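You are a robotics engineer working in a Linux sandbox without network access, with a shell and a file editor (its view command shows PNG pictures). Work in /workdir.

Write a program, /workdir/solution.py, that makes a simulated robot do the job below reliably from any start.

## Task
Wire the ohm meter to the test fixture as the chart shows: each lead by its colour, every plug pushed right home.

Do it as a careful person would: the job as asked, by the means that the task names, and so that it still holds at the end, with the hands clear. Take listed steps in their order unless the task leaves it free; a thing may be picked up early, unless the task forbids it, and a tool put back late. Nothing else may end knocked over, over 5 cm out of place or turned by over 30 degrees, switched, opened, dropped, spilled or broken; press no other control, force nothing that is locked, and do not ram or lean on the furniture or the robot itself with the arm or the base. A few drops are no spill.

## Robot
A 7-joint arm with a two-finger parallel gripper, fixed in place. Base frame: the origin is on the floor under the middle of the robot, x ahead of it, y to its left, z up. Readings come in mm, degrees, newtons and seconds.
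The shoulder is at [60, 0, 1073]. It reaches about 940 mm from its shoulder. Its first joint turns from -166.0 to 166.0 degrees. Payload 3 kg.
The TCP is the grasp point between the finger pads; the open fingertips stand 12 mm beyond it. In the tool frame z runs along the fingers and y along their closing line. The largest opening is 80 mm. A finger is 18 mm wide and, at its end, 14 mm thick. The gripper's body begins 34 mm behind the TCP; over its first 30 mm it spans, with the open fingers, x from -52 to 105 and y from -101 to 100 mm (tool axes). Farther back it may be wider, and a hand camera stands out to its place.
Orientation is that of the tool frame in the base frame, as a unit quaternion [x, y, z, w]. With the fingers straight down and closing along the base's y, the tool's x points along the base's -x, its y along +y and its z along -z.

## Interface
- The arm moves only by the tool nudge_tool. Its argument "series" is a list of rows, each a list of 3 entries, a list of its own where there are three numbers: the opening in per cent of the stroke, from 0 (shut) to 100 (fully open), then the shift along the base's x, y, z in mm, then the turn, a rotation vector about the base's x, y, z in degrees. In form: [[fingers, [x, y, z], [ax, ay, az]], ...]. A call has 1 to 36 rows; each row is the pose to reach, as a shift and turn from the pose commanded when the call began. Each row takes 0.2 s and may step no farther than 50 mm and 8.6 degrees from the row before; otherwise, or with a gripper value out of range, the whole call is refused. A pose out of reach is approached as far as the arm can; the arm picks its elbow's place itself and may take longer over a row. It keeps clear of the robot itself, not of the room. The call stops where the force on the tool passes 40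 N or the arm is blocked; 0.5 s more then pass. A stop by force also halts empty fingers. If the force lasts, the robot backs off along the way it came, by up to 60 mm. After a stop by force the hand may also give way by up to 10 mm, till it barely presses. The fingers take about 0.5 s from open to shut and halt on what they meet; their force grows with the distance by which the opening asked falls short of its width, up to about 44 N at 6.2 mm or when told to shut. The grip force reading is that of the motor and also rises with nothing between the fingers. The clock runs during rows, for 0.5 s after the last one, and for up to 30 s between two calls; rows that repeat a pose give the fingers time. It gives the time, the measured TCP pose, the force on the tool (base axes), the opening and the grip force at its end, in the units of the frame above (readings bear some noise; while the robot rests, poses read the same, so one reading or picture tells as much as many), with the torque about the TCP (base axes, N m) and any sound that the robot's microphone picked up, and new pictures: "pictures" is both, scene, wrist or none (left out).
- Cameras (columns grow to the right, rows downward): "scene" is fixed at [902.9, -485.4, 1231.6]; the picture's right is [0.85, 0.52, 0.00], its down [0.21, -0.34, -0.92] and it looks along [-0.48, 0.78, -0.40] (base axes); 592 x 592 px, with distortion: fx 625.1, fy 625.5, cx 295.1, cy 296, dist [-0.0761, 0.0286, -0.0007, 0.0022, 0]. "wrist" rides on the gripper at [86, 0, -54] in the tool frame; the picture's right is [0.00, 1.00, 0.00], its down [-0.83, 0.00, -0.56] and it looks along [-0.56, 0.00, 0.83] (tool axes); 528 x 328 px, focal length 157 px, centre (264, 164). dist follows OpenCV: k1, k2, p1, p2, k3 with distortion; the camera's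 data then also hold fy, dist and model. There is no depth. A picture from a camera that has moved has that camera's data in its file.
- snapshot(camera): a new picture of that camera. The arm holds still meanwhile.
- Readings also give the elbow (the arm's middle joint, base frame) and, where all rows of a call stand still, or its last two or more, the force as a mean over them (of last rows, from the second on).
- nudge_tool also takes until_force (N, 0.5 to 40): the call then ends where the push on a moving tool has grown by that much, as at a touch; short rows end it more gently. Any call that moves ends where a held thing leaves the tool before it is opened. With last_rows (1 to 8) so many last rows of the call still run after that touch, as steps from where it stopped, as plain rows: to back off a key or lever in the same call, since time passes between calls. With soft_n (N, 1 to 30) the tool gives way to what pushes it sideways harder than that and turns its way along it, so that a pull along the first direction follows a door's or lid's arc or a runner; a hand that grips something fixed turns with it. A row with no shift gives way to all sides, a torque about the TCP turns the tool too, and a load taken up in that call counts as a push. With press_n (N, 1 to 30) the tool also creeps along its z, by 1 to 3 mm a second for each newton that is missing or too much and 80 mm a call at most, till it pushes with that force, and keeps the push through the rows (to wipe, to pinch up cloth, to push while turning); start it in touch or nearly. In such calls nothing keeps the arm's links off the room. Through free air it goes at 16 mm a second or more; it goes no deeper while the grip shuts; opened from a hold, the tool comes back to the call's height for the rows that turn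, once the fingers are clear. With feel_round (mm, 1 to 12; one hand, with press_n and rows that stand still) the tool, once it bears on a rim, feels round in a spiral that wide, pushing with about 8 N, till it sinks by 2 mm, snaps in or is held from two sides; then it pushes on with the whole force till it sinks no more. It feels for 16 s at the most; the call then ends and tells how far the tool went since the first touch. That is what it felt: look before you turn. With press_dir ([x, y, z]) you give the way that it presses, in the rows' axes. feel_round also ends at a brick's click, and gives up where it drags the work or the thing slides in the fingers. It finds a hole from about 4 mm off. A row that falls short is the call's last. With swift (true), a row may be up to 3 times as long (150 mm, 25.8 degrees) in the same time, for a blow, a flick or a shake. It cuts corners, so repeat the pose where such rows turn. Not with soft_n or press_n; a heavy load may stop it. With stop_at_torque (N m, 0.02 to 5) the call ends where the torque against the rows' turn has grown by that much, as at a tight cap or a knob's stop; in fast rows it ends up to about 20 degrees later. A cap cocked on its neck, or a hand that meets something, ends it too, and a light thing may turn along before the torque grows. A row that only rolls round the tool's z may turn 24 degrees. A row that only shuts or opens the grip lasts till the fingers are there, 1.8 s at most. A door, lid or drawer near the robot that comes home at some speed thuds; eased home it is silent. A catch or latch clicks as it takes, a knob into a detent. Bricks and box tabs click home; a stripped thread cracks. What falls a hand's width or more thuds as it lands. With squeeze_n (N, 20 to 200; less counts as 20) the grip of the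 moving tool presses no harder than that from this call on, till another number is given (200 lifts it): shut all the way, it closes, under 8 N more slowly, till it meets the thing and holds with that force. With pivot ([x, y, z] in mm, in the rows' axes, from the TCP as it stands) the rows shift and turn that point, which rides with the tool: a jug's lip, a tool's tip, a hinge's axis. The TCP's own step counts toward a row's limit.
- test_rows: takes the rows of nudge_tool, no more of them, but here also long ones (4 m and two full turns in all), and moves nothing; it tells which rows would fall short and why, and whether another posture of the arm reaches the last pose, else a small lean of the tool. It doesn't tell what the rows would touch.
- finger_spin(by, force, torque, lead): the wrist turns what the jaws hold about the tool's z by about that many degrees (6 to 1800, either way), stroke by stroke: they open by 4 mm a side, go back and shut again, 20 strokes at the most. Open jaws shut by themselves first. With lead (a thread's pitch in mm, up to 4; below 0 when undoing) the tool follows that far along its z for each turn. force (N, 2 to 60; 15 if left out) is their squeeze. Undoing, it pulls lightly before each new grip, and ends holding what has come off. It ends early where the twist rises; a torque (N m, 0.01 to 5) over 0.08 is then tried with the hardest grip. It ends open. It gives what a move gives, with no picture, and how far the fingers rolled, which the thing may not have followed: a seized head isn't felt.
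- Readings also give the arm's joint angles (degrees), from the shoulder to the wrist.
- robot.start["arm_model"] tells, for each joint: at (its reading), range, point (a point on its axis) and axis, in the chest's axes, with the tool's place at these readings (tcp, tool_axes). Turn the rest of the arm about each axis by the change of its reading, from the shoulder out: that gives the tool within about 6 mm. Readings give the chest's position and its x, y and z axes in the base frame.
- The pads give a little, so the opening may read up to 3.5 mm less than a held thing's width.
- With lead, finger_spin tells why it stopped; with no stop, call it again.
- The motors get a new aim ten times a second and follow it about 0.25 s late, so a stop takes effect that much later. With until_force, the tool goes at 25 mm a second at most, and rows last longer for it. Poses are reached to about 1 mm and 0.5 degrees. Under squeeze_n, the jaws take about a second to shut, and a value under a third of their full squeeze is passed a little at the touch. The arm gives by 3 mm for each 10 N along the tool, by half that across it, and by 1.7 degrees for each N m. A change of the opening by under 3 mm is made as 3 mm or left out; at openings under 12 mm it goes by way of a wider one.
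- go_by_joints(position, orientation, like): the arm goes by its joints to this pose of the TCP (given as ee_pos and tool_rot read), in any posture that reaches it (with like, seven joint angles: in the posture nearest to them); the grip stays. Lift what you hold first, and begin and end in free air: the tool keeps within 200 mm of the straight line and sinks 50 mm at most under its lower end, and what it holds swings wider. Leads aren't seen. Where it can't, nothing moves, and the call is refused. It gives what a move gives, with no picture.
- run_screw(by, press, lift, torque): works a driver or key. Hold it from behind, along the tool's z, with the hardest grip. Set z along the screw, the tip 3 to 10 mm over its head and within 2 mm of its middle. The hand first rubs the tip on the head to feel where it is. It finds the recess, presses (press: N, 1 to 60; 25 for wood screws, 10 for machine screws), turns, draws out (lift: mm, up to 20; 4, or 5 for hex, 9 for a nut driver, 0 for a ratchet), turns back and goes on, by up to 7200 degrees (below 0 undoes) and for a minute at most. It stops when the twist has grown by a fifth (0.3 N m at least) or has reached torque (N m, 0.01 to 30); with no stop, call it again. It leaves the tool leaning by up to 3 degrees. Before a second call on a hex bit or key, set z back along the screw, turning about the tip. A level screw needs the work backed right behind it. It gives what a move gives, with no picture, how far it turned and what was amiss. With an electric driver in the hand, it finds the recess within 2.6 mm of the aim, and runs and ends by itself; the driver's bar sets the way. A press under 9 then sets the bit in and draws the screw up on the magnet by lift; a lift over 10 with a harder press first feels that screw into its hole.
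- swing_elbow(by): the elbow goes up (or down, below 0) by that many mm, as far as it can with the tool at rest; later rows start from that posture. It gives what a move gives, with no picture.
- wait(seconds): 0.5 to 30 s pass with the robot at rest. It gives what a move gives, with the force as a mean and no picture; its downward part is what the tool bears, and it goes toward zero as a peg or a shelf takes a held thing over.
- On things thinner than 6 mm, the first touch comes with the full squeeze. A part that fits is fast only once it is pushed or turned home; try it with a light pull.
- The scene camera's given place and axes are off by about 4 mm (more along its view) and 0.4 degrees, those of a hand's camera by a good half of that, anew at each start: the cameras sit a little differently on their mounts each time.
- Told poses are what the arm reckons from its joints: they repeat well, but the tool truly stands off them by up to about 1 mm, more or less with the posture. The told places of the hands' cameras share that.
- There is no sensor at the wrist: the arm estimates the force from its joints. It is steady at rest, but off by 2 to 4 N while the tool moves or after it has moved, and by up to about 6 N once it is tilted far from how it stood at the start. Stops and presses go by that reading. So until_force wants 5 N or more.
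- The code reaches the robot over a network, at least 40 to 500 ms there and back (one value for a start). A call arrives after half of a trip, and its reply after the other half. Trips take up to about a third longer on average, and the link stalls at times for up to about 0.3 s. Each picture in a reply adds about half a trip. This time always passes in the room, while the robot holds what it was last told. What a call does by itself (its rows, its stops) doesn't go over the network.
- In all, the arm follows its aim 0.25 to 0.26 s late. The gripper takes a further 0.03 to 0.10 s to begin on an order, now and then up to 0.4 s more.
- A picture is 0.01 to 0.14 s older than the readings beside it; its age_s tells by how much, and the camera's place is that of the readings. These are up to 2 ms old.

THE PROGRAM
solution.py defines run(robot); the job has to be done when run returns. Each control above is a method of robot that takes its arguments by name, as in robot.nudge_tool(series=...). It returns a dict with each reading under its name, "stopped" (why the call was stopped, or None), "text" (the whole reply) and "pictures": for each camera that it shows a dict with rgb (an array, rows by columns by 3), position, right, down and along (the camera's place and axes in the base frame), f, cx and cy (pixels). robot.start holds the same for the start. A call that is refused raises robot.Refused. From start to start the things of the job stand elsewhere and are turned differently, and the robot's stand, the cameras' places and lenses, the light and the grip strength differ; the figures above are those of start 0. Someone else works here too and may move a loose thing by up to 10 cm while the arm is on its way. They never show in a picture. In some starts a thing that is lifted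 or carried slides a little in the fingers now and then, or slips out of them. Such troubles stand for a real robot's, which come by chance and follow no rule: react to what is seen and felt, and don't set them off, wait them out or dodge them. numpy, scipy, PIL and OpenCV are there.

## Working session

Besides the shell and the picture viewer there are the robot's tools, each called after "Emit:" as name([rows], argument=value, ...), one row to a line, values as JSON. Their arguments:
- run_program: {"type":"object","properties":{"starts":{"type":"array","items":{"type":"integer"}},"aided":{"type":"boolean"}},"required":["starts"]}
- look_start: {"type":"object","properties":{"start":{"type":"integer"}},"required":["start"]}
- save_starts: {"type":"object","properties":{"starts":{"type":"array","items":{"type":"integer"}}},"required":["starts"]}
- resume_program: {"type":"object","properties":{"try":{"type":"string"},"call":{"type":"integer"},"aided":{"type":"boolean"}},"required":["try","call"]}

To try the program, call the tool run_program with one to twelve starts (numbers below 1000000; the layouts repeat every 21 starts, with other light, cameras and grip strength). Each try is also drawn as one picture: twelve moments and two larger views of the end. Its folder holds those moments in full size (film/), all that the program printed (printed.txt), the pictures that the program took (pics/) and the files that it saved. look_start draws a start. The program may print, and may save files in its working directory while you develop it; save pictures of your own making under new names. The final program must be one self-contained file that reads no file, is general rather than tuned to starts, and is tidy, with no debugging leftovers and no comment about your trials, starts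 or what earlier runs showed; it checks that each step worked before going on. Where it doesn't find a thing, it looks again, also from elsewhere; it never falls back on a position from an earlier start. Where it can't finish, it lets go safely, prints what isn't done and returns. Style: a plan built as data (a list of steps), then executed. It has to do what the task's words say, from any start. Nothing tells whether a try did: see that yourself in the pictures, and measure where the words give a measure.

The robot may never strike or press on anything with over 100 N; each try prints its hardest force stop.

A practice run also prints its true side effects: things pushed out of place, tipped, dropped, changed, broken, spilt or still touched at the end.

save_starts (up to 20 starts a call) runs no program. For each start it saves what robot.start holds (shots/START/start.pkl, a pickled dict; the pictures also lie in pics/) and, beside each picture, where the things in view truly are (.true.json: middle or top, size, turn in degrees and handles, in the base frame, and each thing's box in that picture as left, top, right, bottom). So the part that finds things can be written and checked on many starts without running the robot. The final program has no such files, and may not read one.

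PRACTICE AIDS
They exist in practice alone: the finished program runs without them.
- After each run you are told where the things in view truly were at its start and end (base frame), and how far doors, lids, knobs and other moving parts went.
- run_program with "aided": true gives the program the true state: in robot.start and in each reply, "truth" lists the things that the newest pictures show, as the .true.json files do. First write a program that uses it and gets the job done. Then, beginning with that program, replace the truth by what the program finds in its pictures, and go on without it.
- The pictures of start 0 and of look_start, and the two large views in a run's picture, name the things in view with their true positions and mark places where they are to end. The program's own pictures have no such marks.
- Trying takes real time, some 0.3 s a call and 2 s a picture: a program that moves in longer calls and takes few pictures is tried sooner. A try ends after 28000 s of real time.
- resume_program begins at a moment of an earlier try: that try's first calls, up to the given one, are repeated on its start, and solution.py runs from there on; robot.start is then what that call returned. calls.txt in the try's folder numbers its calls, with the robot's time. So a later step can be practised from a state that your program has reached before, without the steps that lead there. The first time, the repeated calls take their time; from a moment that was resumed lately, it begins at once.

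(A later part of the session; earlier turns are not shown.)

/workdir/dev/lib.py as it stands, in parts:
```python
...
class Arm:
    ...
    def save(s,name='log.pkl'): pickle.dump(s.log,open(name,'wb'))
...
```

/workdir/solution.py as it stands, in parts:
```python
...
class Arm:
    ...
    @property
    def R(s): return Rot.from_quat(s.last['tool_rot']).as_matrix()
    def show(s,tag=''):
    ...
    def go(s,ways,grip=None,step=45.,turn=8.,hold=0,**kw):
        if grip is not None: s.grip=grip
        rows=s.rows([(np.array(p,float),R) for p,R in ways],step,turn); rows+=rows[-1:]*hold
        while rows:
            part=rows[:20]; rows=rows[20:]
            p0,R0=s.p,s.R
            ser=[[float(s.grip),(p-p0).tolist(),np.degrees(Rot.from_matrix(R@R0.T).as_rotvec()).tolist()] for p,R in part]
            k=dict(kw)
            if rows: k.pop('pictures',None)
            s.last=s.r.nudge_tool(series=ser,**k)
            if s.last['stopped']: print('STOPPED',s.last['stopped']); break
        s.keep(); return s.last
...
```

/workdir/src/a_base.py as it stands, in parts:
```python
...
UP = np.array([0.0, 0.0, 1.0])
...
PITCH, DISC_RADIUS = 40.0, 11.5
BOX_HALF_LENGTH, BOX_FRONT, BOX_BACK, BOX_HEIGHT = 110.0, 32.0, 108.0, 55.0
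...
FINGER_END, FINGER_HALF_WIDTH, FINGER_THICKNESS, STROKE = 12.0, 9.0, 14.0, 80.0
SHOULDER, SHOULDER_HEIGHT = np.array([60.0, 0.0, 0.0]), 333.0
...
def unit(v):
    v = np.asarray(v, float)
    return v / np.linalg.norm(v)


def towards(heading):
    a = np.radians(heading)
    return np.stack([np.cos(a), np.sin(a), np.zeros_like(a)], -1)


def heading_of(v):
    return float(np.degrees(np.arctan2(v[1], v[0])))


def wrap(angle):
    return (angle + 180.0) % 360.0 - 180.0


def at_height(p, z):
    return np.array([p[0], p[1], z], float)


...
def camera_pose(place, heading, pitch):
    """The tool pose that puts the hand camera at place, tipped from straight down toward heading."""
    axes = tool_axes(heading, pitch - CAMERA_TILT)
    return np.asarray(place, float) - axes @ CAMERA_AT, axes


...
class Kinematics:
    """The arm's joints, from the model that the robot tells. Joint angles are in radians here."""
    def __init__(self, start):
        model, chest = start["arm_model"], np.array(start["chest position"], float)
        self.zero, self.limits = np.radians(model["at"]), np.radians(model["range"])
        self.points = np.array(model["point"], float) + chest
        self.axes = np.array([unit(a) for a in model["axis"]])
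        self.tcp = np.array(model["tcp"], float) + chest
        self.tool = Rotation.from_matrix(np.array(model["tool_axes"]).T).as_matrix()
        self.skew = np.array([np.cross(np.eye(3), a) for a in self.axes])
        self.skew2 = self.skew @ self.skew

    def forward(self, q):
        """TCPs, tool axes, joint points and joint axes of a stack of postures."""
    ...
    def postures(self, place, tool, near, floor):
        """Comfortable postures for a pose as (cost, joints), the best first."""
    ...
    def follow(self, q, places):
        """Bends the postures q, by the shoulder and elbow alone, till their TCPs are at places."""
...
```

```bash
cd /workdir && cat > src/b_view.py <<'E'
# ---------------------------------------------------------------- pictures

class Sheet:
    """A level grid of pixels in the room; its columns run along heading, its rows to the left of that."""

    def __init__(self, centre, heading, half_length, half_width, scale=1.0):
        self.centre, self.heading, self.scale = np.array(centre, float), heading, scale
        self.across, self.left = towards(heading), towards(heading + 90)
        self.middle = np.array([round(half_length * scale), round(half_width * scale)])
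        self.shape = (2 * self.middle[1] + 1, 2 * self.middle[0] + 1)

    def place(self, pixel):
        offset = (np.asarray(pixel, float) - self.middle) / self.scale
        return self.centre + offset[..., :1] * self.across + offset[..., 1:] * self.left

    def pixel(self, place):
        offset = np.asarray(place, float) - self.centre
        return np.stack([offset @ self.across, offset @ self.left], -1) * self.scale + self.middle

    def places(self):
        rows, columns = np.indices(self.shape)
        return self.place(np.stack([columns, rows], -1))


def read_at(image, pixels, outside=0.0):
    """The image's values at any array of (column, row) positions."""
    pixels = np.asarray(pixels, np.float32)
    grid = pixels if pixels.ndim == 3 else pixels.reshape(-1, 1, 2)
    parts = [cv2.remap(image, grid[i:i + 30000], None, cv2.INTER_LINEAR,
                       borderMode=cv2.BORDER_CONSTANT, borderValue=(outside,) * 4)
             for i in range(0, len(grid), 30000)]
    return np.concatenate(parts).reshape(pixels.shape[:-1] + image.shape[2:])


class View:
    """A picture of the hand camera. mount is that camera's error (shift, turn in radians) in its own axes."""

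    def __init__(self, reply, mount):
        picture = reply["pictures"]["wrist"]
        self.rgb = np.asarray(picture["rgb"], np.float32) / 255
        self.focal, self.centre = picture["f"], np.array([picture["cx"], picture["cy"]]) - 0.5
        self.told_place = np.array(picture["position"], float)
        told = np.column_stack([picture["right"], picture["down"], picture["along"]])
        self.told_axes = Rotation.from_matrix(told).as_matrix()
        self.tcp, self.tool = np.array(reply["ee_pos"], float), Rotation.from_quat(reply["tool_rot"]).as_matrix()
        self.remount(mount)
        self.open = self.past_the_hand(reply["width"])

    def remount(self, mount):
        self.place = self.told_place + self.told_axes @ mount[:3]
        self.axes = self.told_axes @ Rotation.from_rotvec(mount[3:]).as_matrix()

    def pixel(self, places):
        local = (np.asarray(places, float) - self.place) @ self.axes
        return np.clip(local[..., :2] / np.maximum(local[..., 2:], 1e-3) * self.focal + self.centre, -5e3, 5e3)

    def ray(self, pixels):
        flat = (np.asarray(pixels, float) - self.centre) / self.focal
        return np.concatenate([flat, np.ones_like(flat[..., :1])], -1) @ self.axes.T

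    def on_level(self, pixels, z):
        ray = self.ray(pixels)
        return self.place + ray * (z - self.place[2]) / np.minimum(ray[..., 2:], -1e-3)

    def hull(self, places, grow=0):
        """The mask of the convex outline of some places."""
        mask = np.zeros(self.rgb.shape[:2], np.uint8)
        cv2.fillConvexPoly(mask, cv2.convexHull(np.round(self.pixel(places)).astype(np.int32)), 1)
        return cv2.dilate(mask, np.ones((2 * grow + 1,) * 2, np.uint8)) > 0

    def past_the_hand(self, width):
        """1 where the picture shows the room, 0 where it shows the hand."""
        hidden = self.hull(self.tcp + corners((-20, 20), (-101, 101), (-34, -45)) @ self.tool.T, 5)
        for side in (-1, 1):
            tip = corners((-9, 9), side * (width / 2 + np.array([0, FINGER_THICKNESS])), (-7, FINGER_END))
            root = corners((-10, 10), side * (width / 2 + np.array([6, 27])), (-24, -40))
            hidden |= self.hull(self.tcp + np.vstack([tip, root]) @ self.tool.T, 3)
        return (~hidden).astype(np.float32)

    def read(self, image, places, outside=0.0):
        return read_at(image, self.pixel(places), outside)

    def shows(self, places):
        return self.read(self.open, places) > 0.99


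def where_the_colours_are(picture, level):
    """The rough middle of the coloured things that the scene camera sees within reach, or None."""
    hsv = cv2.cvtColor(np.ascontiguousarray(picture["rgb"]), cv2.COLOR_RGB2HSV)
    rows, columns = np.nonzero((hsv[..., 1] > 110) & (hsv[..., 2] > 50))
    rays = (np.array(picture["along"]) + np.outer((columns - picture["cx"]) / picture["f"], picture["right"])
            + np.outer((rows - picture["cy"]) / picture["f"], picture["down"]))
    rays = rays[rays[:, 2] < -0.05]
    places = np.array(picture["position"]) + rays * (level - picture["position"][2]) / rays[:, 2:]
    places = places[np.linalg.norm((places - SHOULDER)[:, :2], axis=1) < 900]
    return np.percentile(places, [3, 97], axis=0).mean(0) if len(places) > 100 else None


# ---------------------------------------------------------------- the instruments

class Box:
    """An instrument, placed by its middle socket; the sockets count from the left as seen from its front."""

    def __init__(self, middle, heading):
        self.middle, self.heading = np.array(middle, float), heading

    @property
    def axes(self):
        """Rightward along the row, backward, upward."""
        return np.column_stack([towards(self.heading), towards(self.heading + 90), UP])

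    def sockets(self):
        return self.middle + np.outer(np.arange(-2, 3) * PITCH, self.axes[:, 0])

    def corners(self, grow=0.0):
        local = corners((-BOX_HALF_LENGTH - grow, BOX_HALF_LENGTH + grow), (-BOX_FRONT - grow, BOX_BACK + grow),
                        (-BOX_HEIGHT, grow))
        return self.middle + local @ self.axes.T

    def distance(self, places):
        """How far places are from the case; below 0 inside it."""
        local = (places - self.middle) @ self.axes
        over = np.stack([abs(local[..., 0]) - BOX_HALF_LENGTH,
                         np.maximum(-BOX_FRONT - local[..., 1], local[..., 1] - BOX_BACK), local[..., 2]], -1)
        return np.linalg.norm(np.maximum(over, 0), axis=-1) + np.minimum(over.max(-1), 0)


def find_rows(view, level):
    """Rows of five evenly spaced discs: the meter's are darker than its top, the fixture's lighter."""
    sheet = Sheet(at_height(view.place + 150 * unit(at_height(view.place - SHOULDER, 0)), level), 0, 480, 480, 0.7)
    places = sheet.places()
    image = cv2.GaussianBlur(np.log(view.read(view.rgb, places) + 0.06), (0, 0), 0.8)
    grid = sheet.pixel(places)
    ring = towards(np.arange(0, 360, 30.0))[:, :2] * sheet.scale
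    steps = np.array([read_at(image, grid + 6.5 * d) - read_at(image, grid + 15.5 * d) for d in ring])
    mean = steps.mean(0)
    contrast = np.einsum("kijc,ijc->kij", steps, mean / (np.linalg.norm(mean, axis=-1, keepdims=True) + 1e-6))
    score = np.sort(contrast, 0)[1:5].mean(0) * view.shows(places)
    rows, columns = np.nonzero((score == ndimage.maximum_filter(score, 9)) & (score > 0.25))
    spots, strength, lighter = places[rows, columns], score[rows, columns], mean[rows, columns].min(-1) > 0
    found = {}
    for name, kind in (("meter", ~lighter), ("fixture", lighter)):
        points, best = spots[kind], 0.0
        for a, b in itertools.combinations(points, 2):
            span = np.linalg.norm(b - a) / (4 * PITCH)
            if not 0.8 < span < 1.25:
                continue
            gaps = np.linalg.norm(np.linspace(a, b, 5)[:, None] - points, axis=-1)
            total = strength[kind][gaps.argmin(1)].sum()
            askew = wrap(heading_of(b - a) + 90 - heading_of(a + b - 2 * SHOULDER))
            if gaps.min(1).max() < 4.5 and total > best and abs(abs(askew) - 90) > 35:
                middle = view.place + (points[gaps.argmin(1)].mean(0) - view.place) / span
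                found[name], best = Box(middle, heading_of(b - a if abs(askew) < 90 else a - b)), total
    return found


def centre_of_disc(view, guess):
    """The pixel of the middle of a socket's disc, from its outline, or None where too little of that shows."""
    spokes, radii = towards(np.arange(0, 360, 7.5)), np.arange(6.5, 17.0, 0.25)
    image, centre = np.log(view.rgb + 0.1), np.array(guess, float)
    for slack in (4.5, 2.5, 1.5):
        places = centre + spokes[:, None] * radii[:, None]
        profile = view.read(image, places)
        step = np.median(profile[:, :6].mean(1) - profile[:, -16:-8].mean(1), 0)
        if np.linalg.norm(step) < 0.15:
            return None
        slope = -ndimage.gaussian_filter1d(profile @ step / (step @ step), 2.5, axis=1, order=1)
        weight = np.clip(slope * (abs(radii - DISC_RADIUS) < slack + 1), 0, None)
        weight = np.clip(weight - 0.5 * weight.max(1, keepdims=True), 0, None)
        radius = weight @ radii / (weight.sum(1) + 1e-9)
        use = view.shows(places).all(1) & (slope.max(1) > 0.02)
        model = np.column_stack([spokes[:, :2], np.ones(len(spokes))])
        for limit in (2.5, 1.2, 0.8):
            if use.sum() < 0.6 * len(spokes):
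                return None
            fit = np.linalg.lstsq(model[use], radius[use], rcond=None)[0]
            use &= abs(model @ fit - radius) < limit
        centre[:2] += fit[:2]
    return view.pixel(centre) if abs(fit[2] - DISC_RADIUS) < 1.5 and np.hypot(*fit[:2]) < 0.6 else None


def adjust(boxes, sightings):
    """Fits the boxes' places and the camera's mount to all sightings (view, box name, socket, pixel)."""
    names, views = list(boxes), list({id(s[0]): s[0] for s in sightings}.values())
    which = np.array([views.index(s[0]) for s in sightings])
    box_of, number = np.array([names.index(s[1]) for s in sightings]), np.array([s[2] - 2 for s in sightings])
    flat = np.array([(s[3] - s[0].centre) / s[0].focal for s in sightings])
    told_place = np.array([s[0].told_place for s in sightings])
    told_axes = np.array([s[0].told_axes for s in sightings])
    first = np.concatenate([np.zeros(6)] + [[*boxes[n].middle, boxes[n].heading] for n in names]
                           + [np.zeros(3 * len(views))])
    split = 6 + 4 * len(names)

    def misses(x):
        poses, wobble = x[6:split].reshape(-1, 4)[box_of], x[split:].reshape(-1, 3)
        places = poses[:, :3] + towards(poses[:, 3]) * (PITCH * number)[:, None]
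        local = np.einsum("ni,nij->nj", places - told_place - wobble[which], told_axes) - x[:3]
        local = local @ Rotation.from_rotvec(x[3:6]).as_matrix()
        return np.concatenate([(local[:, :2] / local[:, 2:] - flat).ravel() / 0.0012, x[:3] / 4, x[3:6] / 0.008,
                               wobble.ravel() / 0.5, (x[6:split] - first[6:split]) / 50])

    x = optimize.least_squares(misses, first, loss="soft_l1", f_scale=2.0, x_scale="jac", max_nfev=30).x
    for name, pose in zip(names, x[6:split].reshape(-1, 4)):
        boxes[name].middle, boxes[name].heading = pose[:3], pose[3]
    return x[:6]


E
cat > src/e_arm.py <<'E'
# ---------------------------------------------------------------- the arm

class Arm:
    """Moves in absolute poses, and keeps the newest readings."""

    def __init__(self, robot):
        self.robot, self.reply = robot, robot.start
        self.kinematics = Kinematics(robot.start)
        self.opening, self.mount = STROKE, np.zeros(6)

    @property
    def place(self):
        return np.array(self.reply["ee_pos"], float)

    @property
    def tool(self):
        return Rotation.from_quat(self.reply["tool_rot"]).as_matrix()

    @property
    def joints(self):
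        return np.radians(self.reply["joint angles"])

    @property
    def force(self):
        return np.array(self.reply["contact_force"], float)

    @property
    def width(self):
        return self.reply["width"]

    def nudge(self, poses, **options):
        place, tool, grip = self.place, self.tool, 100.0 * self.opening / STROKE
        rows = [[grip, (p - place).tolist(), Rotation.from_matrix(r @ tool.T).as_rotvec(degrees=True).tolist()]
                for p, r in poses]
        self.reply = self.robot.nudge_tool(series=rows, **options)
        return self.reply["stopped"]

    def stay(self, rows=1, **options):
        return self.nudge([(self.place, self.tool)] * rows, **options)

    def set_fingers(self, opening):
        self.opening = opening
        self.stay(2)

    def line(self, place, tool=None, step=25.0, **options):
        """Goes straight to a pose, step mm a row. Gives why it was stopped, or None."""
        start, first = self.place, self.tool
        twist = Rotation.from_matrix((first if tool is None else tool) @ first.T).as_rotvec()
        count = int(max(np.linalg.norm(place - start) / step, np.degrees(np.linalg.norm(twist)) / 6)) + 1
        poses = [(start + (place - start) * s, Rotation.from_rotvec(twist * s).as_matrix() @ first)
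                 for s in np.arange(1, count + 1) / count]
        for i in range(0, count, 34):
            stopped = self.nudge(poses[i:i + 34], **options)
            if stopped:
                return stopped
        return None

    def by_joints(self, place, tool, joints):
        self.reply = self.robot.go_by_joints(position=[float(v) for v in place], like=np.degrees(joints).tolist(),
                                             orientation=Rotation.from_matrix(tool).as_quat().tolist())
        return self.reply["stopped"]

    def look(self):
        self.stay(pictures="wrist")
        return View(self.reply, self.mount)


E
cat > dev/e4.py <<'E'
import pickle
def travel(arm,place,tool,floor=740):
    K=arm.kinematics; q0=arm.joints; c=K.postures(place,tool,q0,floor); q1=c[0][1]
    n=int(max(np.degrees(abs(q1-q0).max())/30,np.linalg.norm(place-arm.place)/150))+1
    s=(np.arange(1,n+1)/n)[:,None]
    Q=K.follow(q0+(q1-q0)*s,arm.place+(place-arm.place)*s); P,R,_,_=K.forward(Q); P[-1],R[-1]=place,tool
    for p,r,q in zip(P,R,Q):
        t=arm.reply['time']; st=arm.by_joints(p,r,q); print('  seg %.1f s'%(arm.reply['time']-t),st,np.degrees(arm.joints-q).round())
def run(robot):
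    arm=Arm(robot); log=[]
    def look(pl,h,pi):
        travel(arm,*camera_pose(pl,h,pi)); v=arm.look(); log.append(arm.reply); return v
    c=where_the_colours_are(robot.start['pictures']['scene'],770); az=heading_of(c-SHOULDER)
    v=look(at_height(SHOULDER+450*towards(az),1090),az,25)
    B=find_rows(v,795); print({k:(b.middle.round(),round(b.heading)) for k,b in B.items()})
    if len(B)==2:
        m,f=B['meter'],B['fixture']; n=m.heading+90; mid=(m.middle+f.middle)/2
        look(m.middle-towards(n)*20+UP*170,n,0)
        look(f.middle-towards(n)*20+UP*170,n,0)
        look(mid-towards(n)*20+UP*220,n,55)
        look(mid-towards(n)*150+UP*100,n,70)
        look(mid-towards(n)*130+UP*230-towards(n-90)*120,n,0)
        look(mid-towards(n)*130+UP*230+towards(n-90)*200,n,0)
        look(mid-towards(n)*60+UP*230,n+90,10)
    pickle.dump(log,open('log.pkl','wb'))
E
cat src/a_base.py src/b_view.py src/e_arm.py dev/e4.py > solution.py
cat > /tmp/a.py <<'E'
exec(open('/workdir/solution.py').read())
import time
L=pickle.load(open('/workdir/runs/003_start0/log.pkl','rb'))
t=time.time(); B=find_rows(View(L[0],np.zeros(6)),795); print(time.time()-t,{k:(b.middle.round(),round(b.heading)) for k,b in B.items()})
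S=[]
for l in L:
    v=View(l,np.zeros(6))
    for n,b in B.items():
        for i,s in enumerate(b.sockets()):
            px=centre_of_disc(v,s)
            if px is not None: S.append((v,n,i,px))
    t=time.time(); m=adjust(B,S); print(len(S),time.time()-t,m[:3].round(2),np.degrees(m[3:]).round(2),{k:(b.middle.round(1),round(b.heading,2)) for k,b in B.items()})
for v,n,i,px in S: v.remount(m)
print(np.array([v.pixel(B[n].sockets()[i])-px for v,n,i,px in S]).round(1).T); print(B['meter'].sockets()[1])
E
python3 /tmp/a.py
```

```text
0.3799629211425781 {'meter': (array([414., 518., 794.]), -45), 'fixture': (array([597., 340., 792.]), -58)}
10 0.006981372833251953 [ 0. -0.  0.] [ 0.   -0.06 -0.02] {'meter': (array([414.8, 518. , 794. ]), np.float64(-45.43)), 'fixture': (array([597.1, 339.6, 793.3]), np.float64(-57.64))}
17 0.009237051010131836 [-0.   -0.79 -1.6 ] [ 0.24 -0.   -0.2 ] {'meter': (array([412.3, 516.5, 794.4]), np.float64(-45.15)), 'fixture': (array([595.3, 338.5, 793.8]), np.float64(-57.38))}
24 0.012062788009643555 [-0.07 -1.05 -1.63] [ 0.12 -0.05 -0.38] {'meter': (array([412.4, 516.5, 794.5]), np.float64(-44.96)), 'fixture': (array([595.9, 339.1, 794.3]), np.float64(-57.19))}
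32 0.017885684967041016 [-0.06 -1.01 -1.71] [ 0.09 -0.04 -0.37] {'meter': (array([412.4, 516.7, 794.6]), np.float64(-44.98)), 'fixture': (array([595.9, 339.2, 794.4]), np.float64(-57.22))}
42 0.014710664749145508 [-0.06 -1.93 -3.07] [-0.06 -0.09 -0.34] {'meter': (array([412.3, 516.3, 796. ]), np.float64(-44.99)), 'fixture': (array([595.7, 338.7, 796. ]), np.float64(-57.24))}
42 0.02134990692138672 [-0.06 -1.93 -3.07] [-0.06 -0.09 -0.34] {'meter': (array([412.3, 516.3, 796. ]), np.float64(-44.99)), 'fixture': (array([595.7, 338.7, 796. ]), np.float64(-57.24))}
[[ 0.1  0.1  0.2  0.2  0.1  0.1  0.1  0.2  0.1  0.2  0.1  0.   0.1 -0.1
  -0.  -0.1 -0.1  0.1  0.1  0.1  0.   0.1  0.1  0.  -0.4 -0.4 -0.3 -0.3
  -0.3 -0.2 -0.2 -0.2  0.  -0.1  0.  -0.  -0.  -0.  -0.1  0.   0.   0. ]
 [-0.1 -0.1 -0.1 -0.  -0.  -0.  -0.  -0.   0.   0.   0.2  0.2  0.2  0.1
   0.3  0.2  0.2 -0.1 -0.1 -0.1 -0.1 -0.1 -0.1 -0.1  0.  -0.1 -0.   0.1
  -0.  -0.  -0.  -0.  -0.   0.1 -0.  -0.  -0.  -0.  -0.  -0.  -0.  -0.1]]
[383.98554801 544.54025773 795.97536998]
```

```bash
cd /workdir && python3 - <<'E'
s=open('dev/e4.py').read()
s=s.replace("import pickle\n","import pickle\n_f=[]\ndef print(*a): _f.append(' '.join(map(str,a)))\n").replace("    pickle.dump(","    open('dbg.txt','w').write('\\n'.join(_f))\n    pickle.dump(")
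open('dev/e4.py','w').write(s)
E
cat src/a_base.py src/b_view.py src/e_arm.py dev/e4.py > solution.py
```

```text
(no output)
```

Emit:
run_program(starts=[1,6,7,9,10,11,15,20], aided=true)

```text
start 1: the program ran to its end; ended at 38 s after 30 calls; force stops 0; side effects: none; picture: runs/006_start1/film.png
truly, at the start (base frame, mm): red lead middle [266.0, 556.0, 742.0]; red plug middle [380.0, 459.0, 746.0], turned -126.0 degrees; red plug middle [351.0, 432.0, 746.0], turned -133.0 degrees; yellow lead middle [516.0, 146.0, 744.0]; yellow plug middle [399.0, 243.0, 746.0], turned -118.0 degrees; yellow plug middle [428.0, 264.0, 746.0], turned -139.0 degrees; blue lead middle [755.0, 218.0, 742.0]; blue plug middle [682.0, 87.0, 746.0], turned 151.0 degrees; blue plug middle [650.0, 111.0, 746.0], turned 164.0 degrees; black lead middle [64.0, 527.0, 742.0]; black plug middle [199.0, 464.0, 746.0], turned 50.0 degrees; black plug middle [178.0, 430.0, 746.0], turned -8.0 degrees; green lead middle [462.0, 219.0, 743.0]; green plug middle [375.0, 345.0, 746.0], turned 26.0 degrees; green plug middle [416.0, 357.0, 746.0], turned 37.0 degrees; test fixture middle [555.0, 398.0, 777.0], turned -46.0 degrees
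truly, at the end (base frame, mm): red lead middle [266.0, 556.0, 742.0]; red plug middle [380.0, 459.0, 746.0], turned -126.0 degrees; red plug middle [351.0, 432.0, 746.0], turned -133.0 degrees; yellow lead middle [516.0, 146.0, 744.0]; yellow plug middle [399.0, 243.0, 746.0], turned -118.0 degrees; yellow plug middle [428.0, 264.0, 746.0], turned -139.0 degrees; blue lead middle [755.0, 218.0, 742.0]; blue plug middle [682.0, 87.0, 746.0], turned 151.0 degrees; blue plug middle [650.0, 111.0, 746.0], turned 164.0 degrees; black lead middle [64.0, 527.0, 742.0]; black plug middle [199.0, 464.0, 746.0], turned 50.0 degrees; black plug middle [178.0, 430.0, 746.0], turned -8.0 degrees; green lead middle [462.0, 219.0, 743.0]; green plug middle [375.0, 345.0, 746.0], turned 26.0 degrees; green plug middle [416.0, 357.0, 746.0], turned 37.0 degrees; ohm meter middle [403.0, 580.0, 767.0], turned -45.0 degrees

start 6: the program ran to its end; ended at 6 s after 4 calls; force stops 0; side effects: none; picture: runs/006_start6/film.png
truly, at the start (base frame, mm): red lead middle [307.0, 599.0, 742.0]; red plug middle [457.0, 585.0, 746.0], turned -99.0 degrees; red plug middle [447.0, 546.0, 746.0], turned -87.0 degrees; yellow lead middle [565.0, 346.0, 742.0]; yellow plug middle [427.0, 410.0, 746.0], turned -132.0 degrees; yellow plug middle [452.0, 442.0, 746.0], turned 68.0 degrees; blue lead middle [732.0, 333.0, 743.0]; blue plug middle [708.0, 183.0, 746.0], turned 178.0 degrees; blue plug middle [673.0, 197.0, 746.0], turned 135.0 degrees; black lead middle [320.0, 658.0, 744.0]; black plug middle [369.0, 518.0, 746.0], turned -173.0 degrees; black plug middle [328.0, 507.0, 746.0], turned 39.0 degrees; green lead middle [637.0, 354.0, 743.0]; green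 plug middle [519.0, 442.0, 746.0], turned -128.0 degrees; green plug middle [538.0, 469.0, 746.0], turned -145.0 degrees
truly, at the end (base frame, mm): red lead middle [307.0, 599.0, 742.0]; red plug middle [457.0, 585.0, 746.0], turned -99.0 degrees; red plug middle [447.0, 546.0, 746.0], turned -87.0 degrees; yellow lead middle [565.0, 346.0, 742.0]; yellow plug middle [427.0, 410.0, 746.0], turned -132.0 degrees; yellow plug middle [452.0, 442.0, 746.0], turned 68.0 degrees; blue lead middle [732.0, 333.0, 743.0]; blue plug middle [708.0, 183.0, 746.0], turned 178.0 degrees; blue plug middle [673.0, 197.0, 746.0], turned 135.0 degrees; black lead middle [320.0, 658.0, 744.0]; black plug middle [369.0, 518.0, 746.0], turned -173.0 degrees; black plug middle [328.0, 507.0, 746.0], turned 39.0 degrees; green lead middle [637.0, 354.0, 743.0]; green plug middle [519.0, 442.0, 746.0], turned -128.0 degrees; green plug middle [538.0, 469.0, 746.0], turned -145.0 degrees; test fixture middle [649.0, 543.0, 777.0], turned -55.0 degrees

start 7: the program crashed; ended at 5 s after 4 calls; force stops 0; side effects: none; picture: runs/006_start7/film.png
truly, at the start (base frame, mm): red lead middle [139.0, 625.0, 742.0]; red plug middle [255.0, 530.0, 746.0], turned -125.0 degrees; red plug middle [226.0, 502.0, 746.0], turned -132.0 degrees; yellow lead middle [471.0, 264.0, 743.0]; yellow plug middle [328.0, 311.0, 746.0], turned -138.0 degrees; yellow plug middle [345.0, 344.0, 746.0], turned 10.0 degrees; blue lead middle [742.0, 193.0, 742.0]; blue plug middle [607.0, 128.0, 746.0], turned 116.0 degrees; blue plug middle [595.0, 166.0, 746.0], turned 129.0 degrees; black lead middle [170.0, 515.0, 742.0]; black plug middle [283.0, 418.0, 746.0], turned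 -13.0 degrees; black plug middle [254.0, 391.0, 746.0], turned -110.0 degrees; green lead middle [417.0, 348.0, 743.0]; green plug middle [307.0, 450.0, 746.0], turned 40.0 degrees; green plug middle [338.0, 475.0, 746.0], turned 40.0 degrees; ohm meter middle [332.0, 651.0, 767.0], turned -45.0 degrees
truly, at the end (base frame, mm): red lead middle [139.0, 625.0, 742.0]; red plug middle [255.0, 530.0, 746.0], turned -125.0 degrees; red plug middle [226.0, 502.0, 746.0], turned -132.0 degrees; yellow lead middle [471.0, 264.0, 743.0]; yellow plug middle [328.0, 311.0, 746.0], turned -138.0 degrees; yellow plug middle [345.0, 344.0, 746.0], turned 10.0 degrees; blue lead middle [742.0, 193.0, 742.0]; blue plug middle [607.0, 128.0, 746.0], turned 116.0 degrees; blue plug middle [595.0, 166.0, 746.0], turned 129.0 degrees; black lead middle [170.0, 515.0, 742.0]; black plug middle [283.0, 418.0, 746.0], turned -13.0 degrees; black plug middle [254.0, 391.0, 746.0], turned -110.0 degrees; green lead middle [417.0, 348.0, 743.0]; green plug middle [307.0, 450.0, 746.0], turned 40.0 degrees; green plug middle [338.0, 475.0, 746.0], turned 40.0 degrees; ohm meter middle [332.0, 651.0, 767.0], turned -45.0 degrees
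Traceback (most recent call last):
  File "solution.py", line 448, in run
    look(m.middle-towards(n)*20+UP*170,n,0)
    ~~~~^^^^^^^^^^^^^^^^^^^^^^^^^^^^^^^^^^^
  File "solution.py", line 442, in look
    travel(arm,*camera_pose(pl,h,pi)); v=arm.look(); log.append(arm.reply); return v
    ~~~~~~^^^^^^^^^^^^^^^^^^^^^^^^^^^
  File "solution.py", line 433, in travel
    K=arm.kinematics; q0=arm.joints; c=K.postures(place,tool,q0,floor); q1=c[0][1]
                                                                           ~^^^
IndexError: list index out of range

start 9: the program ran to its end; ended at 41 s after 31 calls; force stops 0; side effects: none; picture: runs/006_start9/film.png
truly, at the start (base frame, mm): red lead middle [156.0, 529.0, 743.0]; red plug middle [306.0, 497.0, 746.0], turned -130.0 degrees; red plug middle [290.0, 476.0, 746.0], turned -110.0 degrees; yellow lead middle [425.0, 117.0, 724.0]; yellow plug middle [356.0, 246.0, 746.0], turned 15.0 degrees; yellow plug middle [395.0, 257.0, 746.0], turned 15.0 degrees; blue lead middle [772.0, 92.0, 742.0]; blue plug middle [630.0, 46.0, 746.0], turned 108.0 degrees; blue plug middle [623.0, 86.0, 746.0], turned 121.0 degrees; black lead middle [227.0, 491.0, 744.0]; black plug middle [304.0, 363.0, 746.0], turned -156.0 degrees; black plug middle [267.0, 347.0, 746.0], turned -154.0 degrees; green lead middle [507.0, 211.0, 742.0]; green plug middle [407.0, 323.0, 746.0], turned -170.0 degrees; green plug middle [440.0, 345.0, 746.0], turned 47.0 degrees
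truly, at the end (base frame, mm): red lead middle [156.0, 529.0, 743.0]; red plug middle [306.0, 497.0, 746.0], turned -130.0 degrees; red plug middle [290.0, 476.0, 746.0], turned -110.0 degrees; yellow lead middle [425.0, 117.0, 724.0]; yellow plug middle [356.0, 246.0, 746.0], turned 15.0 degrees; yellow plug middle [395.0, 257.0, 746.0], turned 15.0 degrees; blue lead middle [772.0, 92.0, 742.0]; blue plug middle [630.0, 46.0, 746.0], turned 108.0 degrees; blue plug middle [623.0, 86.0, 746.0], turned 121.0 degrees; black lead middle [227.0, 491.0, 744.0]; black plug middle [304.0, 363.0, 746.0], turned -156.0 degrees; black plug middle [267.0, 347.0, 746.0], turned -154.0 degrees; green lead middle [507.0, 211.0, 742.0]; green plug middle [407.0, 323.0, 746.0], turned -170.0 degrees; green plug middle [440.0, 345.0, 746.0], turned 47.0 degrees; ohm meter middle [403.0, 580.0, 767.0], turned -45.0 degrees

start 10: the program ran to its end; ended at 4 s after 3 calls; force stops 0; side effects: none; picture: runs/006_start10/film.png
truly, at the start (base frame, mm): red lead middle [132.0, 724.0, 742.0]; red plug middle [265.0, 655.0, 746.0], turned -113.0 degrees; red plug middle [243.0, 623.0, 746.0], turned -119.0 degrees; yellow lead middle [404.0, 284.0, 734.0]; yellow plug middle [349.0, 421.0, 746.0], turned 7.0 degrees; yellow plug middle [387.0, 433.0, 746.0], turned 13.0 degrees; blue lead middle [733.0, 365.0, 742.0]; blue plug middle [671.0, 228.0, 746.0], turned 156.0 degrees; blue plug middle [637.0, 250.0, 746.0], turned 168.0 degrees; black lead middle [112.0, 630.0, 742.0]; black plug middle [238.0, 548.0, 746.0], turned 26.0 degrees; black plug middle [212.0, 518.0, 746.0], turned -118.0 degrees; green lead middle [386.0, 375.0, 744.0];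 green plug middle [292.0, 493.0, 746.0], turned -150.0 degrees; green plug middle [327.0, 513.0, 746.0], turned -151.0 degrees; test fixture middle [591.0, 563.0, 777.0], turned -45.0 degrees
truly, at the end (base frame, mm): red lead middle [132.0, 724.0, 742.0]; red plug middle [265.0, 655.0, 746.0], turned -113.0 degrees; red plug middle [243.0, 623.0, 746.0], turned -119.0 degrees; yellow lead middle [404.0, 284.0, 734.0]; yellow plug middle [349.0, 421.0, 746.0], turned 7.0 degrees; yellow plug middle [387.0, 433.0, 746.0], turned 13.0 degrees; blue lead middle [733.0, 365.0, 742.0]; blue plug middle [671.0, 228.0, 746.0], turned 156.0 degrees; blue plug middle [637.0, 250.0, 746.0], turned 168.0 degrees; black lead middle [112.0, 630.0, 742.0]; black plug middle [238.0, 548.0, 746.0], turned 26.0 degrees; black plug middle [212.0, 518.0, 746.0], turned -118.0 degrees; green lead middle [386.0, 375.0, 744.0]; green plug middle [292.0, 493.0, 746.0], turned -150.0 degrees; green plug middle [327.0, 513.0, 746.0], turned -151.0 degrees; test fixture middle [591.0, 563.0, 777.0], turned -45.0 degrees

start 11: the program crashed; ended at 11 s after 7 calls; force stops 0; side effects: none; picture: runs/006_start11/film.png
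truly, at the start (base frame, mm): red lead middle [270.0, 570.0, 742.0]; red plug middle [343.0, 439.0, 746.0], turned -147.0 degrees; red plug middle [306.0, 425.0, 746.0], turned -153.0 degrees; yellow lead middle [543.0, 183.0, 742.0]; yellow plug middle [401.0, 232.0, 746.0], turned -127.0 degrees; yellow plug middle [419.0, 268.0, 746.0], turned -126.0 degrees; blue lead middle [684.0, 163.0, 742.0]; blue plug middle [682.0, 13.0, 746.0], turned -157.0 degrees; blue plug middle [643.0, 18.0, 746.0], turned -94.0 degrees; black lead middle [230.0, 480.0, 742.0]; black plug middle [308.0, 352.0, 746.0], turned -31.0 degrees; black plug middle [272.0, 336.0, 746.0], turned -128.0 degrees; green lead middle [459.0, 239.0, 746.0]; green plug middle [370.0, 357.0, 746.0], turned 66.0 degrees; green plug middle [405.0, 377.0, 746.0], turned 33.0 degrees
truly, at the end (base frame, mm): red lead middle [270.0, 570.0, 742.0]; red plug middle [343.0, 439.0, 746.0], turned -147.0 degrees; red plug middle [306.0, 425.0, 746.0], turned -153.0 degrees; yellow lead middle [543.0, 183.0, 742.0]; yellow plug middle [401.0, 232.0, 746.0], turned -127.0 degrees; yellow plug middle [419.0, 268.0, 746.0], turned -126.0 degrees; blue lead middle [684.0, 163.0, 742.0]; blue plug middle [682.0, 13.0, 746.0], turned -157.0 degrees; blue plug middle [643.0, 18.0, 746.0], turned -94.0 degrees; black lead middle [230.0, 480.0, 742.0]; black plug middle [308.0, 352.0, 746.0], turned -31.0 degrees; black plug middle [272.0, 336.0, 746.0], turned -128.0 degrees; green lead middle [459.0, 239.0, 746.0]; green plug middle [370.0, 357.0, 746.0], turned 66.0 degrees; green plug middle [405.0, 377.0, 746.0], turned 33.0 degrees; ohm meter middle [438.0, 544.0, 767.0], turned -45.0 degrees
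Traceback (most recent call last):
  File "solution.py", line 449, in run
    look(f.middle-towards(n)*20+UP*170,n,0)
    ~~~~^^^^^^^^^^^^^^^^^^^^^^^^^^^^^^^^^^^
  File "solution.py", line 442, in look
    travel(arm,*camera_pose(pl,h,pi)); v=arm.look(); log.append(arm.reply); return v
    ~~~~~~^^^^^^^^^^^^^^^^^^^^^^^^^^^
  File "solution.py", line 433, in travel
    K=arm.kinematics; q0=arm.joints; c=K.postures(place,tool,q0,floor); q1=c[0][1]
                                                                           ~^^^
IndexError: list index out of range

start 15: the program crashed; ended at 6 s after 4 calls; force stops 0; side effects: none; picture: runs/006_start15/film.png
truly, at the start (base frame, mm): red lead middle [33.0, 706.0, 743.0]; red plug middle [155.0, 614.0, 746.0], turned 11.0 degrees; red plug middle [134.0, 604.0, 746.0], turned 117.0 degrees; yellow lead middle [391.0, 267.0, 742.0]; yellow plug middle [261.0, 341.0, 746.0], turned -139.0 degrees; yellow plug middle [285.0, 373.0, 746.0], turned -136.0 degrees; blue lead middle [661.0, 364.0, 742.0]; blue plug middle [594.0, 229.0, 746.0], turned 154.0 degrees; blue plug middle [561.0, 252.0, 746.0], turned 166.0 degrees; black lead middle [80.0, 597.0, 743.0]; black plug middle [194.0, 503.0, 746.0], turned 37.0 degrees; black plug middle [167.0, 473.0, 746.0], turned 43.0 degrees; green lead middle [470.0, 362.0, 742.0]; green plug middle [350.0, 452.0, 746.0], turned -158.0 degrees; green plug middle [378.0, 480.0, 746.0], turned 58.0 degrees
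truly, at the end (base frame, mm): red lead middle [33.0, 706.0, 743.0]; red plug middle [155.0, 614.0, 746.0], turned 11.0 degrees; red plug middle [134.0, 604.0, 746.0], turned 117.0 degrees; yellow lead middle [391.0, 267.0, 742.0]; yellow plug middle [261.0, 341.0, 746.0], turned -139.0 degrees; yellow plug middle [285.0, 373.0, 746.0], turned -136.0 degrees; blue lead middle [661.0, 364.0, 742.0]; blue plug middle [594.0, 229.0, 746.0], turned 154.0 degrees; blue plug middle [561.0, 252.0, 746.0], turned 166.0 degrees; black lead middle [80.0, 597.0, 743.0]; black plug middle [194.0, 503.0, 746.0], turned 37.0 degrees; black plug middle [167.0, 473.0, 746.0], turned 43.0 degrees; green lead middle [470.0, 362.0, 742.0]; green plug middle [350.0, 452.0, 746.0], turned -158.0 degrees; green plug middle [378.0, 480.0, 746.0], turned 58.0 degrees; ohm meter middle [297.0, 686.0, 767.0], turned -45.0 degrees
Traceback (most recent call last):
  File "solution.py", line 448, in run
    look(m.middle-towards(n)*20+UP*170,n,0)
    ~~~~^^^^^^^^^^^^^^^^^^^^^^^^^^^^^^^^^^^
  File "solution.py", line 442, in look
    travel(arm,*camera_pose(pl,h,pi)); v=arm.look(); log.append(arm.reply); return v
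    ~~~~~~^^^^^^^^^^^^^^^^^^^^^^^^^^^
  File "solution.py", line 433, in travel
    K=arm.kinematics; q0=arm.joints; c=K.postures(place,tool,q0,floor); q1=c[0][1]
                                                                           ~^^^
IndexError: list index out of range

start 20: the program ran to its end; ended at 45 s after 29 calls; force stops 0; side effects: none; picture: runs/006_start20/film.png
truly, at the start (base frame, mm): red lead middle [163.0, 540.0, 742.0]; red plug middle [309.0, 507.0, 746.0], turned -97.0 degrees; red plug middle [295.0, 469.0, 746.0], turned -106.0 degrees; yellow lead middle [456.0, 100.0, 732.0]; yellow plug middle [381.0, 229.0, 746.0], turned 20.0 degrees; yellow plug middle [419.0, 242.0, 746.0], turned 20.0 degrees; blue lead middle [736.0, 183.0, 742.0]; blue plug middle [690.0, 40.0, 746.0], turned 163.0 degrees; blue plug middle [654.0, 57.0, 746.0], turned 175.0 degrees; black lead middle [277.0, 519.0, 744.0]; black plug middle [380.0, 413.0, 746.0], turned -38.0 degrees; black plug middle [348.0, 390.0, 746.0], turned 21.0 degrees; green lead middle [592.0, 227.0, 742.0]; green plug middle [457.0, 293.0, 746.0], turned -148.0 degrees; green plug middle [480.0, 327.0, 746.0], turned 69.0 degrees; test fixture middle [582.0, 405.0, 777.0], turned -42.0 degrees
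truly, at the end (base frame, mm): red lead middle [163.0, 540.0, 742.0]; red plug middle [309.0, 507.0, 746.0], turned -97.0 degrees; red plug middle [295.0, 469.0, 746.0], turned -106.0 degrees; yellow lead middle [456.0, 100.0, 732.0]; yellow plug middle [381.0, 229.0, 746.0], turned 20.0 degrees; yellow plug middle [419.0, 242.0, 746.0], turned 20.0 degrees; blue lead middle [736.0, 183.0, 742.0]; blue plug middle [690.0, 40.0, 746.0], turned 163.0 degrees; blue plug middle [654.0, 57.0, 746.0], turned 175.0 degrees; black lead middle [277.0, 519.0, 744.0]; black plug middle [380.0, 413.0, 746.0], turned -38.0 degrees; black plug middle [348.0, 390.0, 746.0], turned 21.0 degrees; green lead middle [592.0, 227.0, 742.0]; green plug middle [457.0, 293.0, 746.0], turned -148.0 degrees; green plug middle [480.0, 327.0, 746.0], turned 69.0 degrees; ohm meter middle [403.0, 580.0, 767.0], turned -45.0 degrees
```

```bash
cd /workdir; ls runs; cat runs/*_start1/dbg.txt; for d in runs/*/dbg.txt; do grep meter $d; done
```

```text
003_start0
004_start0
005_start0
006_start1
006_start10
006_start11
006_start15
006_start20
006_start6
006_start7
006_start9
  seg 1.2 s None [ 2. -0. -2.  0. -0. -0. -0.]
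  seg 1.3 s None [ 3.  0. -3. -0.  0.  0. -0.]
{'meter': (array([376., 552., 796.]), -45), 'fixture': (array([530., 371., 792.]), -45)}
  seg 1.7 s None [-0. -0.  1.  0. -0. -0.  0.]
  seg 1.4 s None [-0. -0.  0.  0. -0. -0.  0.]
  seg 1.5 s None [ 0.  0. -1. -0.  1.  0. -0.]
  seg 1.8 s None [-0. -0.  0.  0. -0. -0.  0.]
  seg 1.0 s None [-0. -0.  0.  0. -0. -0.  0.]
  seg 1.3 s None [-0.  0.  0. -0. -0. -0.  0.]
  seg 1.3 s None [-0.  0.  0.  0. -0. -0.  0.]
  seg 1.2 s None [-1.  0.  1.  0. -0.  0.  0.]
  seg 1.4 s None [ 0. -0. -0.  0. -0.  0.  0.]
  seg 1.4 s None [ 1. -0. -1.  0.  0. -0. -0.]
  seg 1.3 s None [ 1. -0. -2.  0.  1. -1. -1.]
  seg 1.4 s None [ 0.  0. -0.  0.  1.  0. -1.]
  seg 1.5 s None [ 2. -1. -2.  0.  1. -1.  0.]
  seg 1.4 s None [ 2. -2. -2.  0.  2. -1. -1.]
  seg 1.5 s None [ 2. -2. -2. -0.  2. -1. -1.]
  seg 1.3 s None [ 1. -1. -2.  0.  1. -1. -1.]
  seg 1.8 s None [-1.  1.  1. -0. -1.  1.  1.]
  seg 1.0 s None [ 1. -1. -1.  0.  1. -0. -0.]
  seg 1.4 s None [ 1. -1. -1.  0.  1. -1. -1.]
  seg 1.3 s None [ 1. -3. -2.  0.  2. -2. -1.]{'meter': (array([376., 552., 796.]), -45), 'fixture': (array([530., 371., 792.]), -45)}
{'meter': (array([375., 698., 792.]), -45)}
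{'meter': (array([374., 550., 802.]), -45), 'fixture': (array([554., 375., 800.]), -43)}
{'meter': (array([376., 552., 796.]), -45), 'fixture': (array([554., 381., 793.]), -60)}
```

```bash
cd /workdir && python3 -c "
from PIL import Image
import glob
W=Image.new('RGB',(528*3,328*3))
for i,s in enumerate([1,6,7,9,10,11,15,20]):
    f=sorted(glob.glob(f'runs/006_start{s}/pics/*wrist.png'))[1]
    W.paste(Image.open(f),(528*(i%3),328*(i//3)))
W.paste(Image.open(sorted(glob.glob(f'runs/006_start9/pics/*wrist.png'))[4]),(1056,656))
W.save('view/a.png')"
```

```text
(no output)
```

View /workdir/view/a.png

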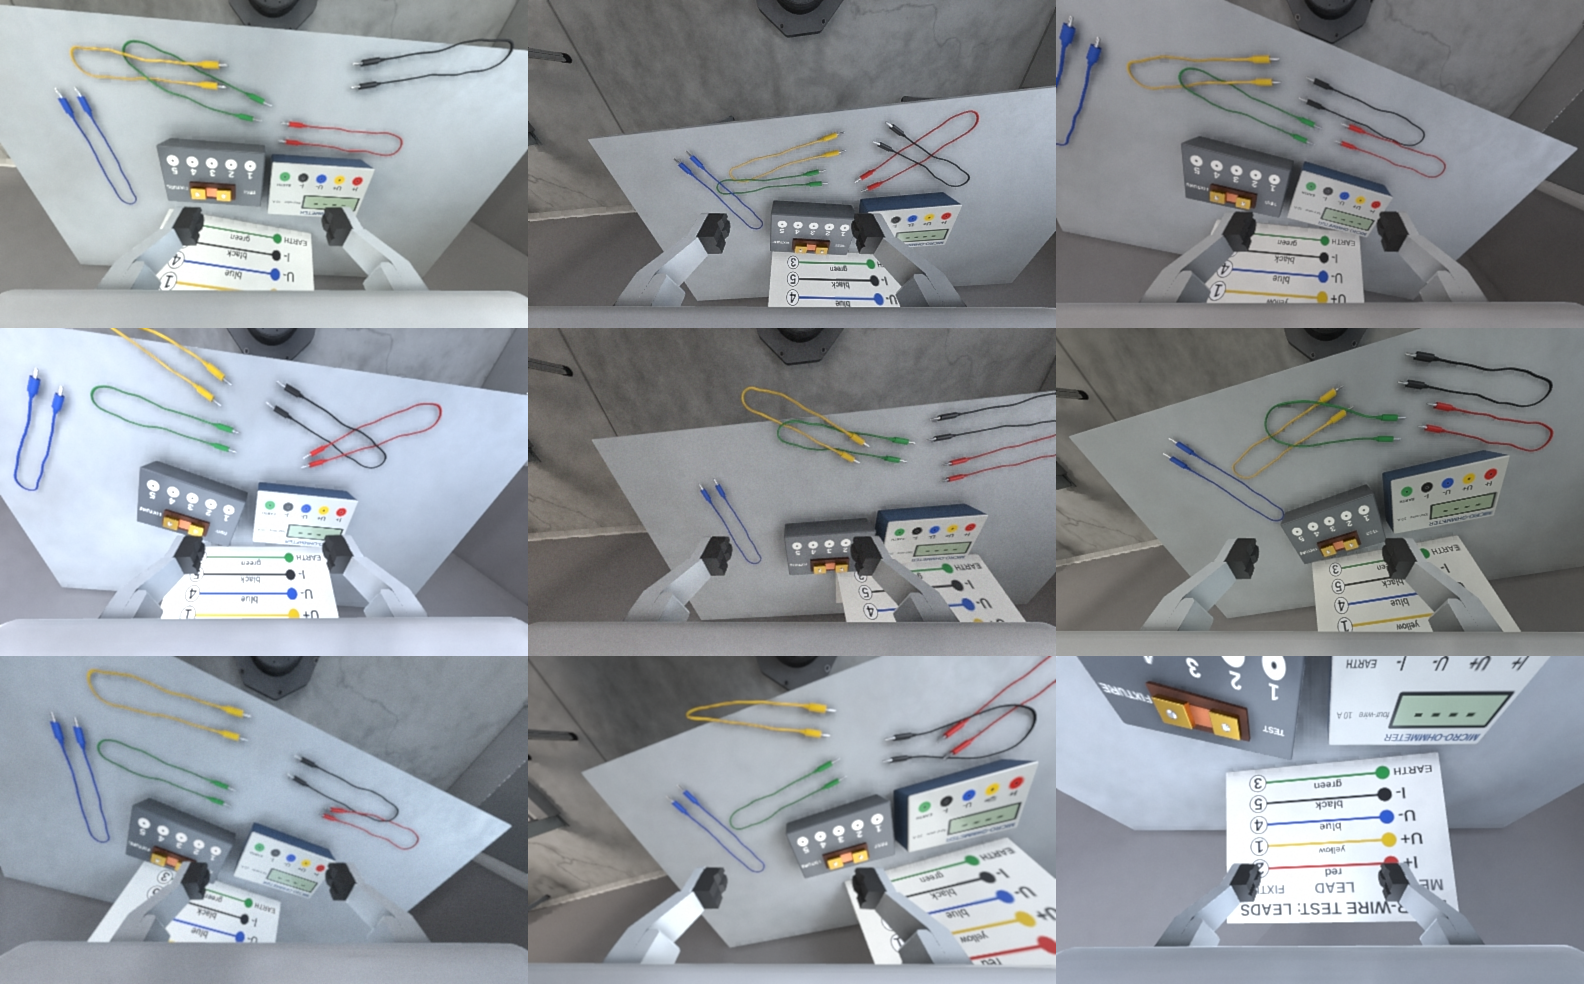

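```bash
cd /workdir && cat > /tmp/a.py <<'E'
exec(open('/workdir/solution.py').read().split('import pickle')[0])
import pickle,json,glob
np.set_printoptions(precision=2,suppress=True,linewidth=200)
res={c:[] for c in COLOURS}; tabs=[]
R=[(s,pickle.load(open(f'/workdir/shots/{s}/start.pkl','rb'))) for s in range(21)]
for s in (1,9,20): R+=[(s,l) for l in pickle.load(open(f'/workdir/runs/006_start{s}/log.pkl','rb'))]
for s,d in R:
    v=View(d,np.zeros(6)); T=json.load(open(f'/workdir/shots/{s}/pics/000_scene.true.json'))['things']
    P=np.array([t['centre'] for t in T if 'plug' in t['name']])
    g=(P[:,None]+np.random.default_rng(0).normal(0,30,(10,200,3))*[1,1,0]).reshape(-1,3); g=g[v.shows(g)]
    if len(g)<300: continue
    tab=np.median(v.read(v.rgb,g),0); tabs.append(tab)
    for t in T:
        if 'plug' in t['name'] and v.shows(np.array([t['centre']])).all() and np.linalg.norm(t['centre']-v.place)<450:
            q=t['centre']+np.random.default_rng(0).normal(0,2,(30,3))*[1,1,0]
            res[t['name'].split()[0]].append(np.median(v.read(v.rgb,q),0)/tab)
print(np.percentile(tabs,[0,50,100],axis=0))
for c,r in res.items():
    r=np.array(r,np.float32); h=cv2.cvtColor(r[None],cv2.COLOR_RGB2HSV)[0]; h[:,0]=np.where(h[:,0]>300,h[:,0]-360,h[:,0])
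    print(c,len(r),np.median(r,0),'H',np.percentile(h[:,0],[2,50,98]),'S',np.percentile(h[:,1],[2,10,50,98]),'V',np.percentile(h[:,2],[2,50,90,98]))
E
python3 /tmp/a.py
```

```text
[[0.46 0.48 0.5 ]
 [0.61 0.62 0.65]
 [0.75 0.79 0.87]]
red 52 [1.14 0.38 0.35] H [-0.51  1.04  2.02] S [0.59 0.61 0.68 0.73] V [0.87 1.14 1.22 1.38]
yellow 61 [1.33 1.1  0.34] H [44.05 45.81 47.  ] S [0.66 0.67 0.74 0.8 ] V [1.08 1.33 1.39 1.41]
blue 20 [0.4  0.59 1.07] H [220.93 223.36 225.93] S [0.53 0.56 0.61 0.66] V [0.8  1.07 1.15 1.18]
black 47 [0.34 0.35 0.36] H [  1.42 220.27 260.26] S [0.01 0.02 0.04 0.08] V [0.25 0.36 0.46 0.66]
green 56 [0.39 0.87 0.5 ] H [131.53 133.45 135.75] S [0.43 0.47 0.55 0.61] V [0.65 0.87 0.91 0.95]
```

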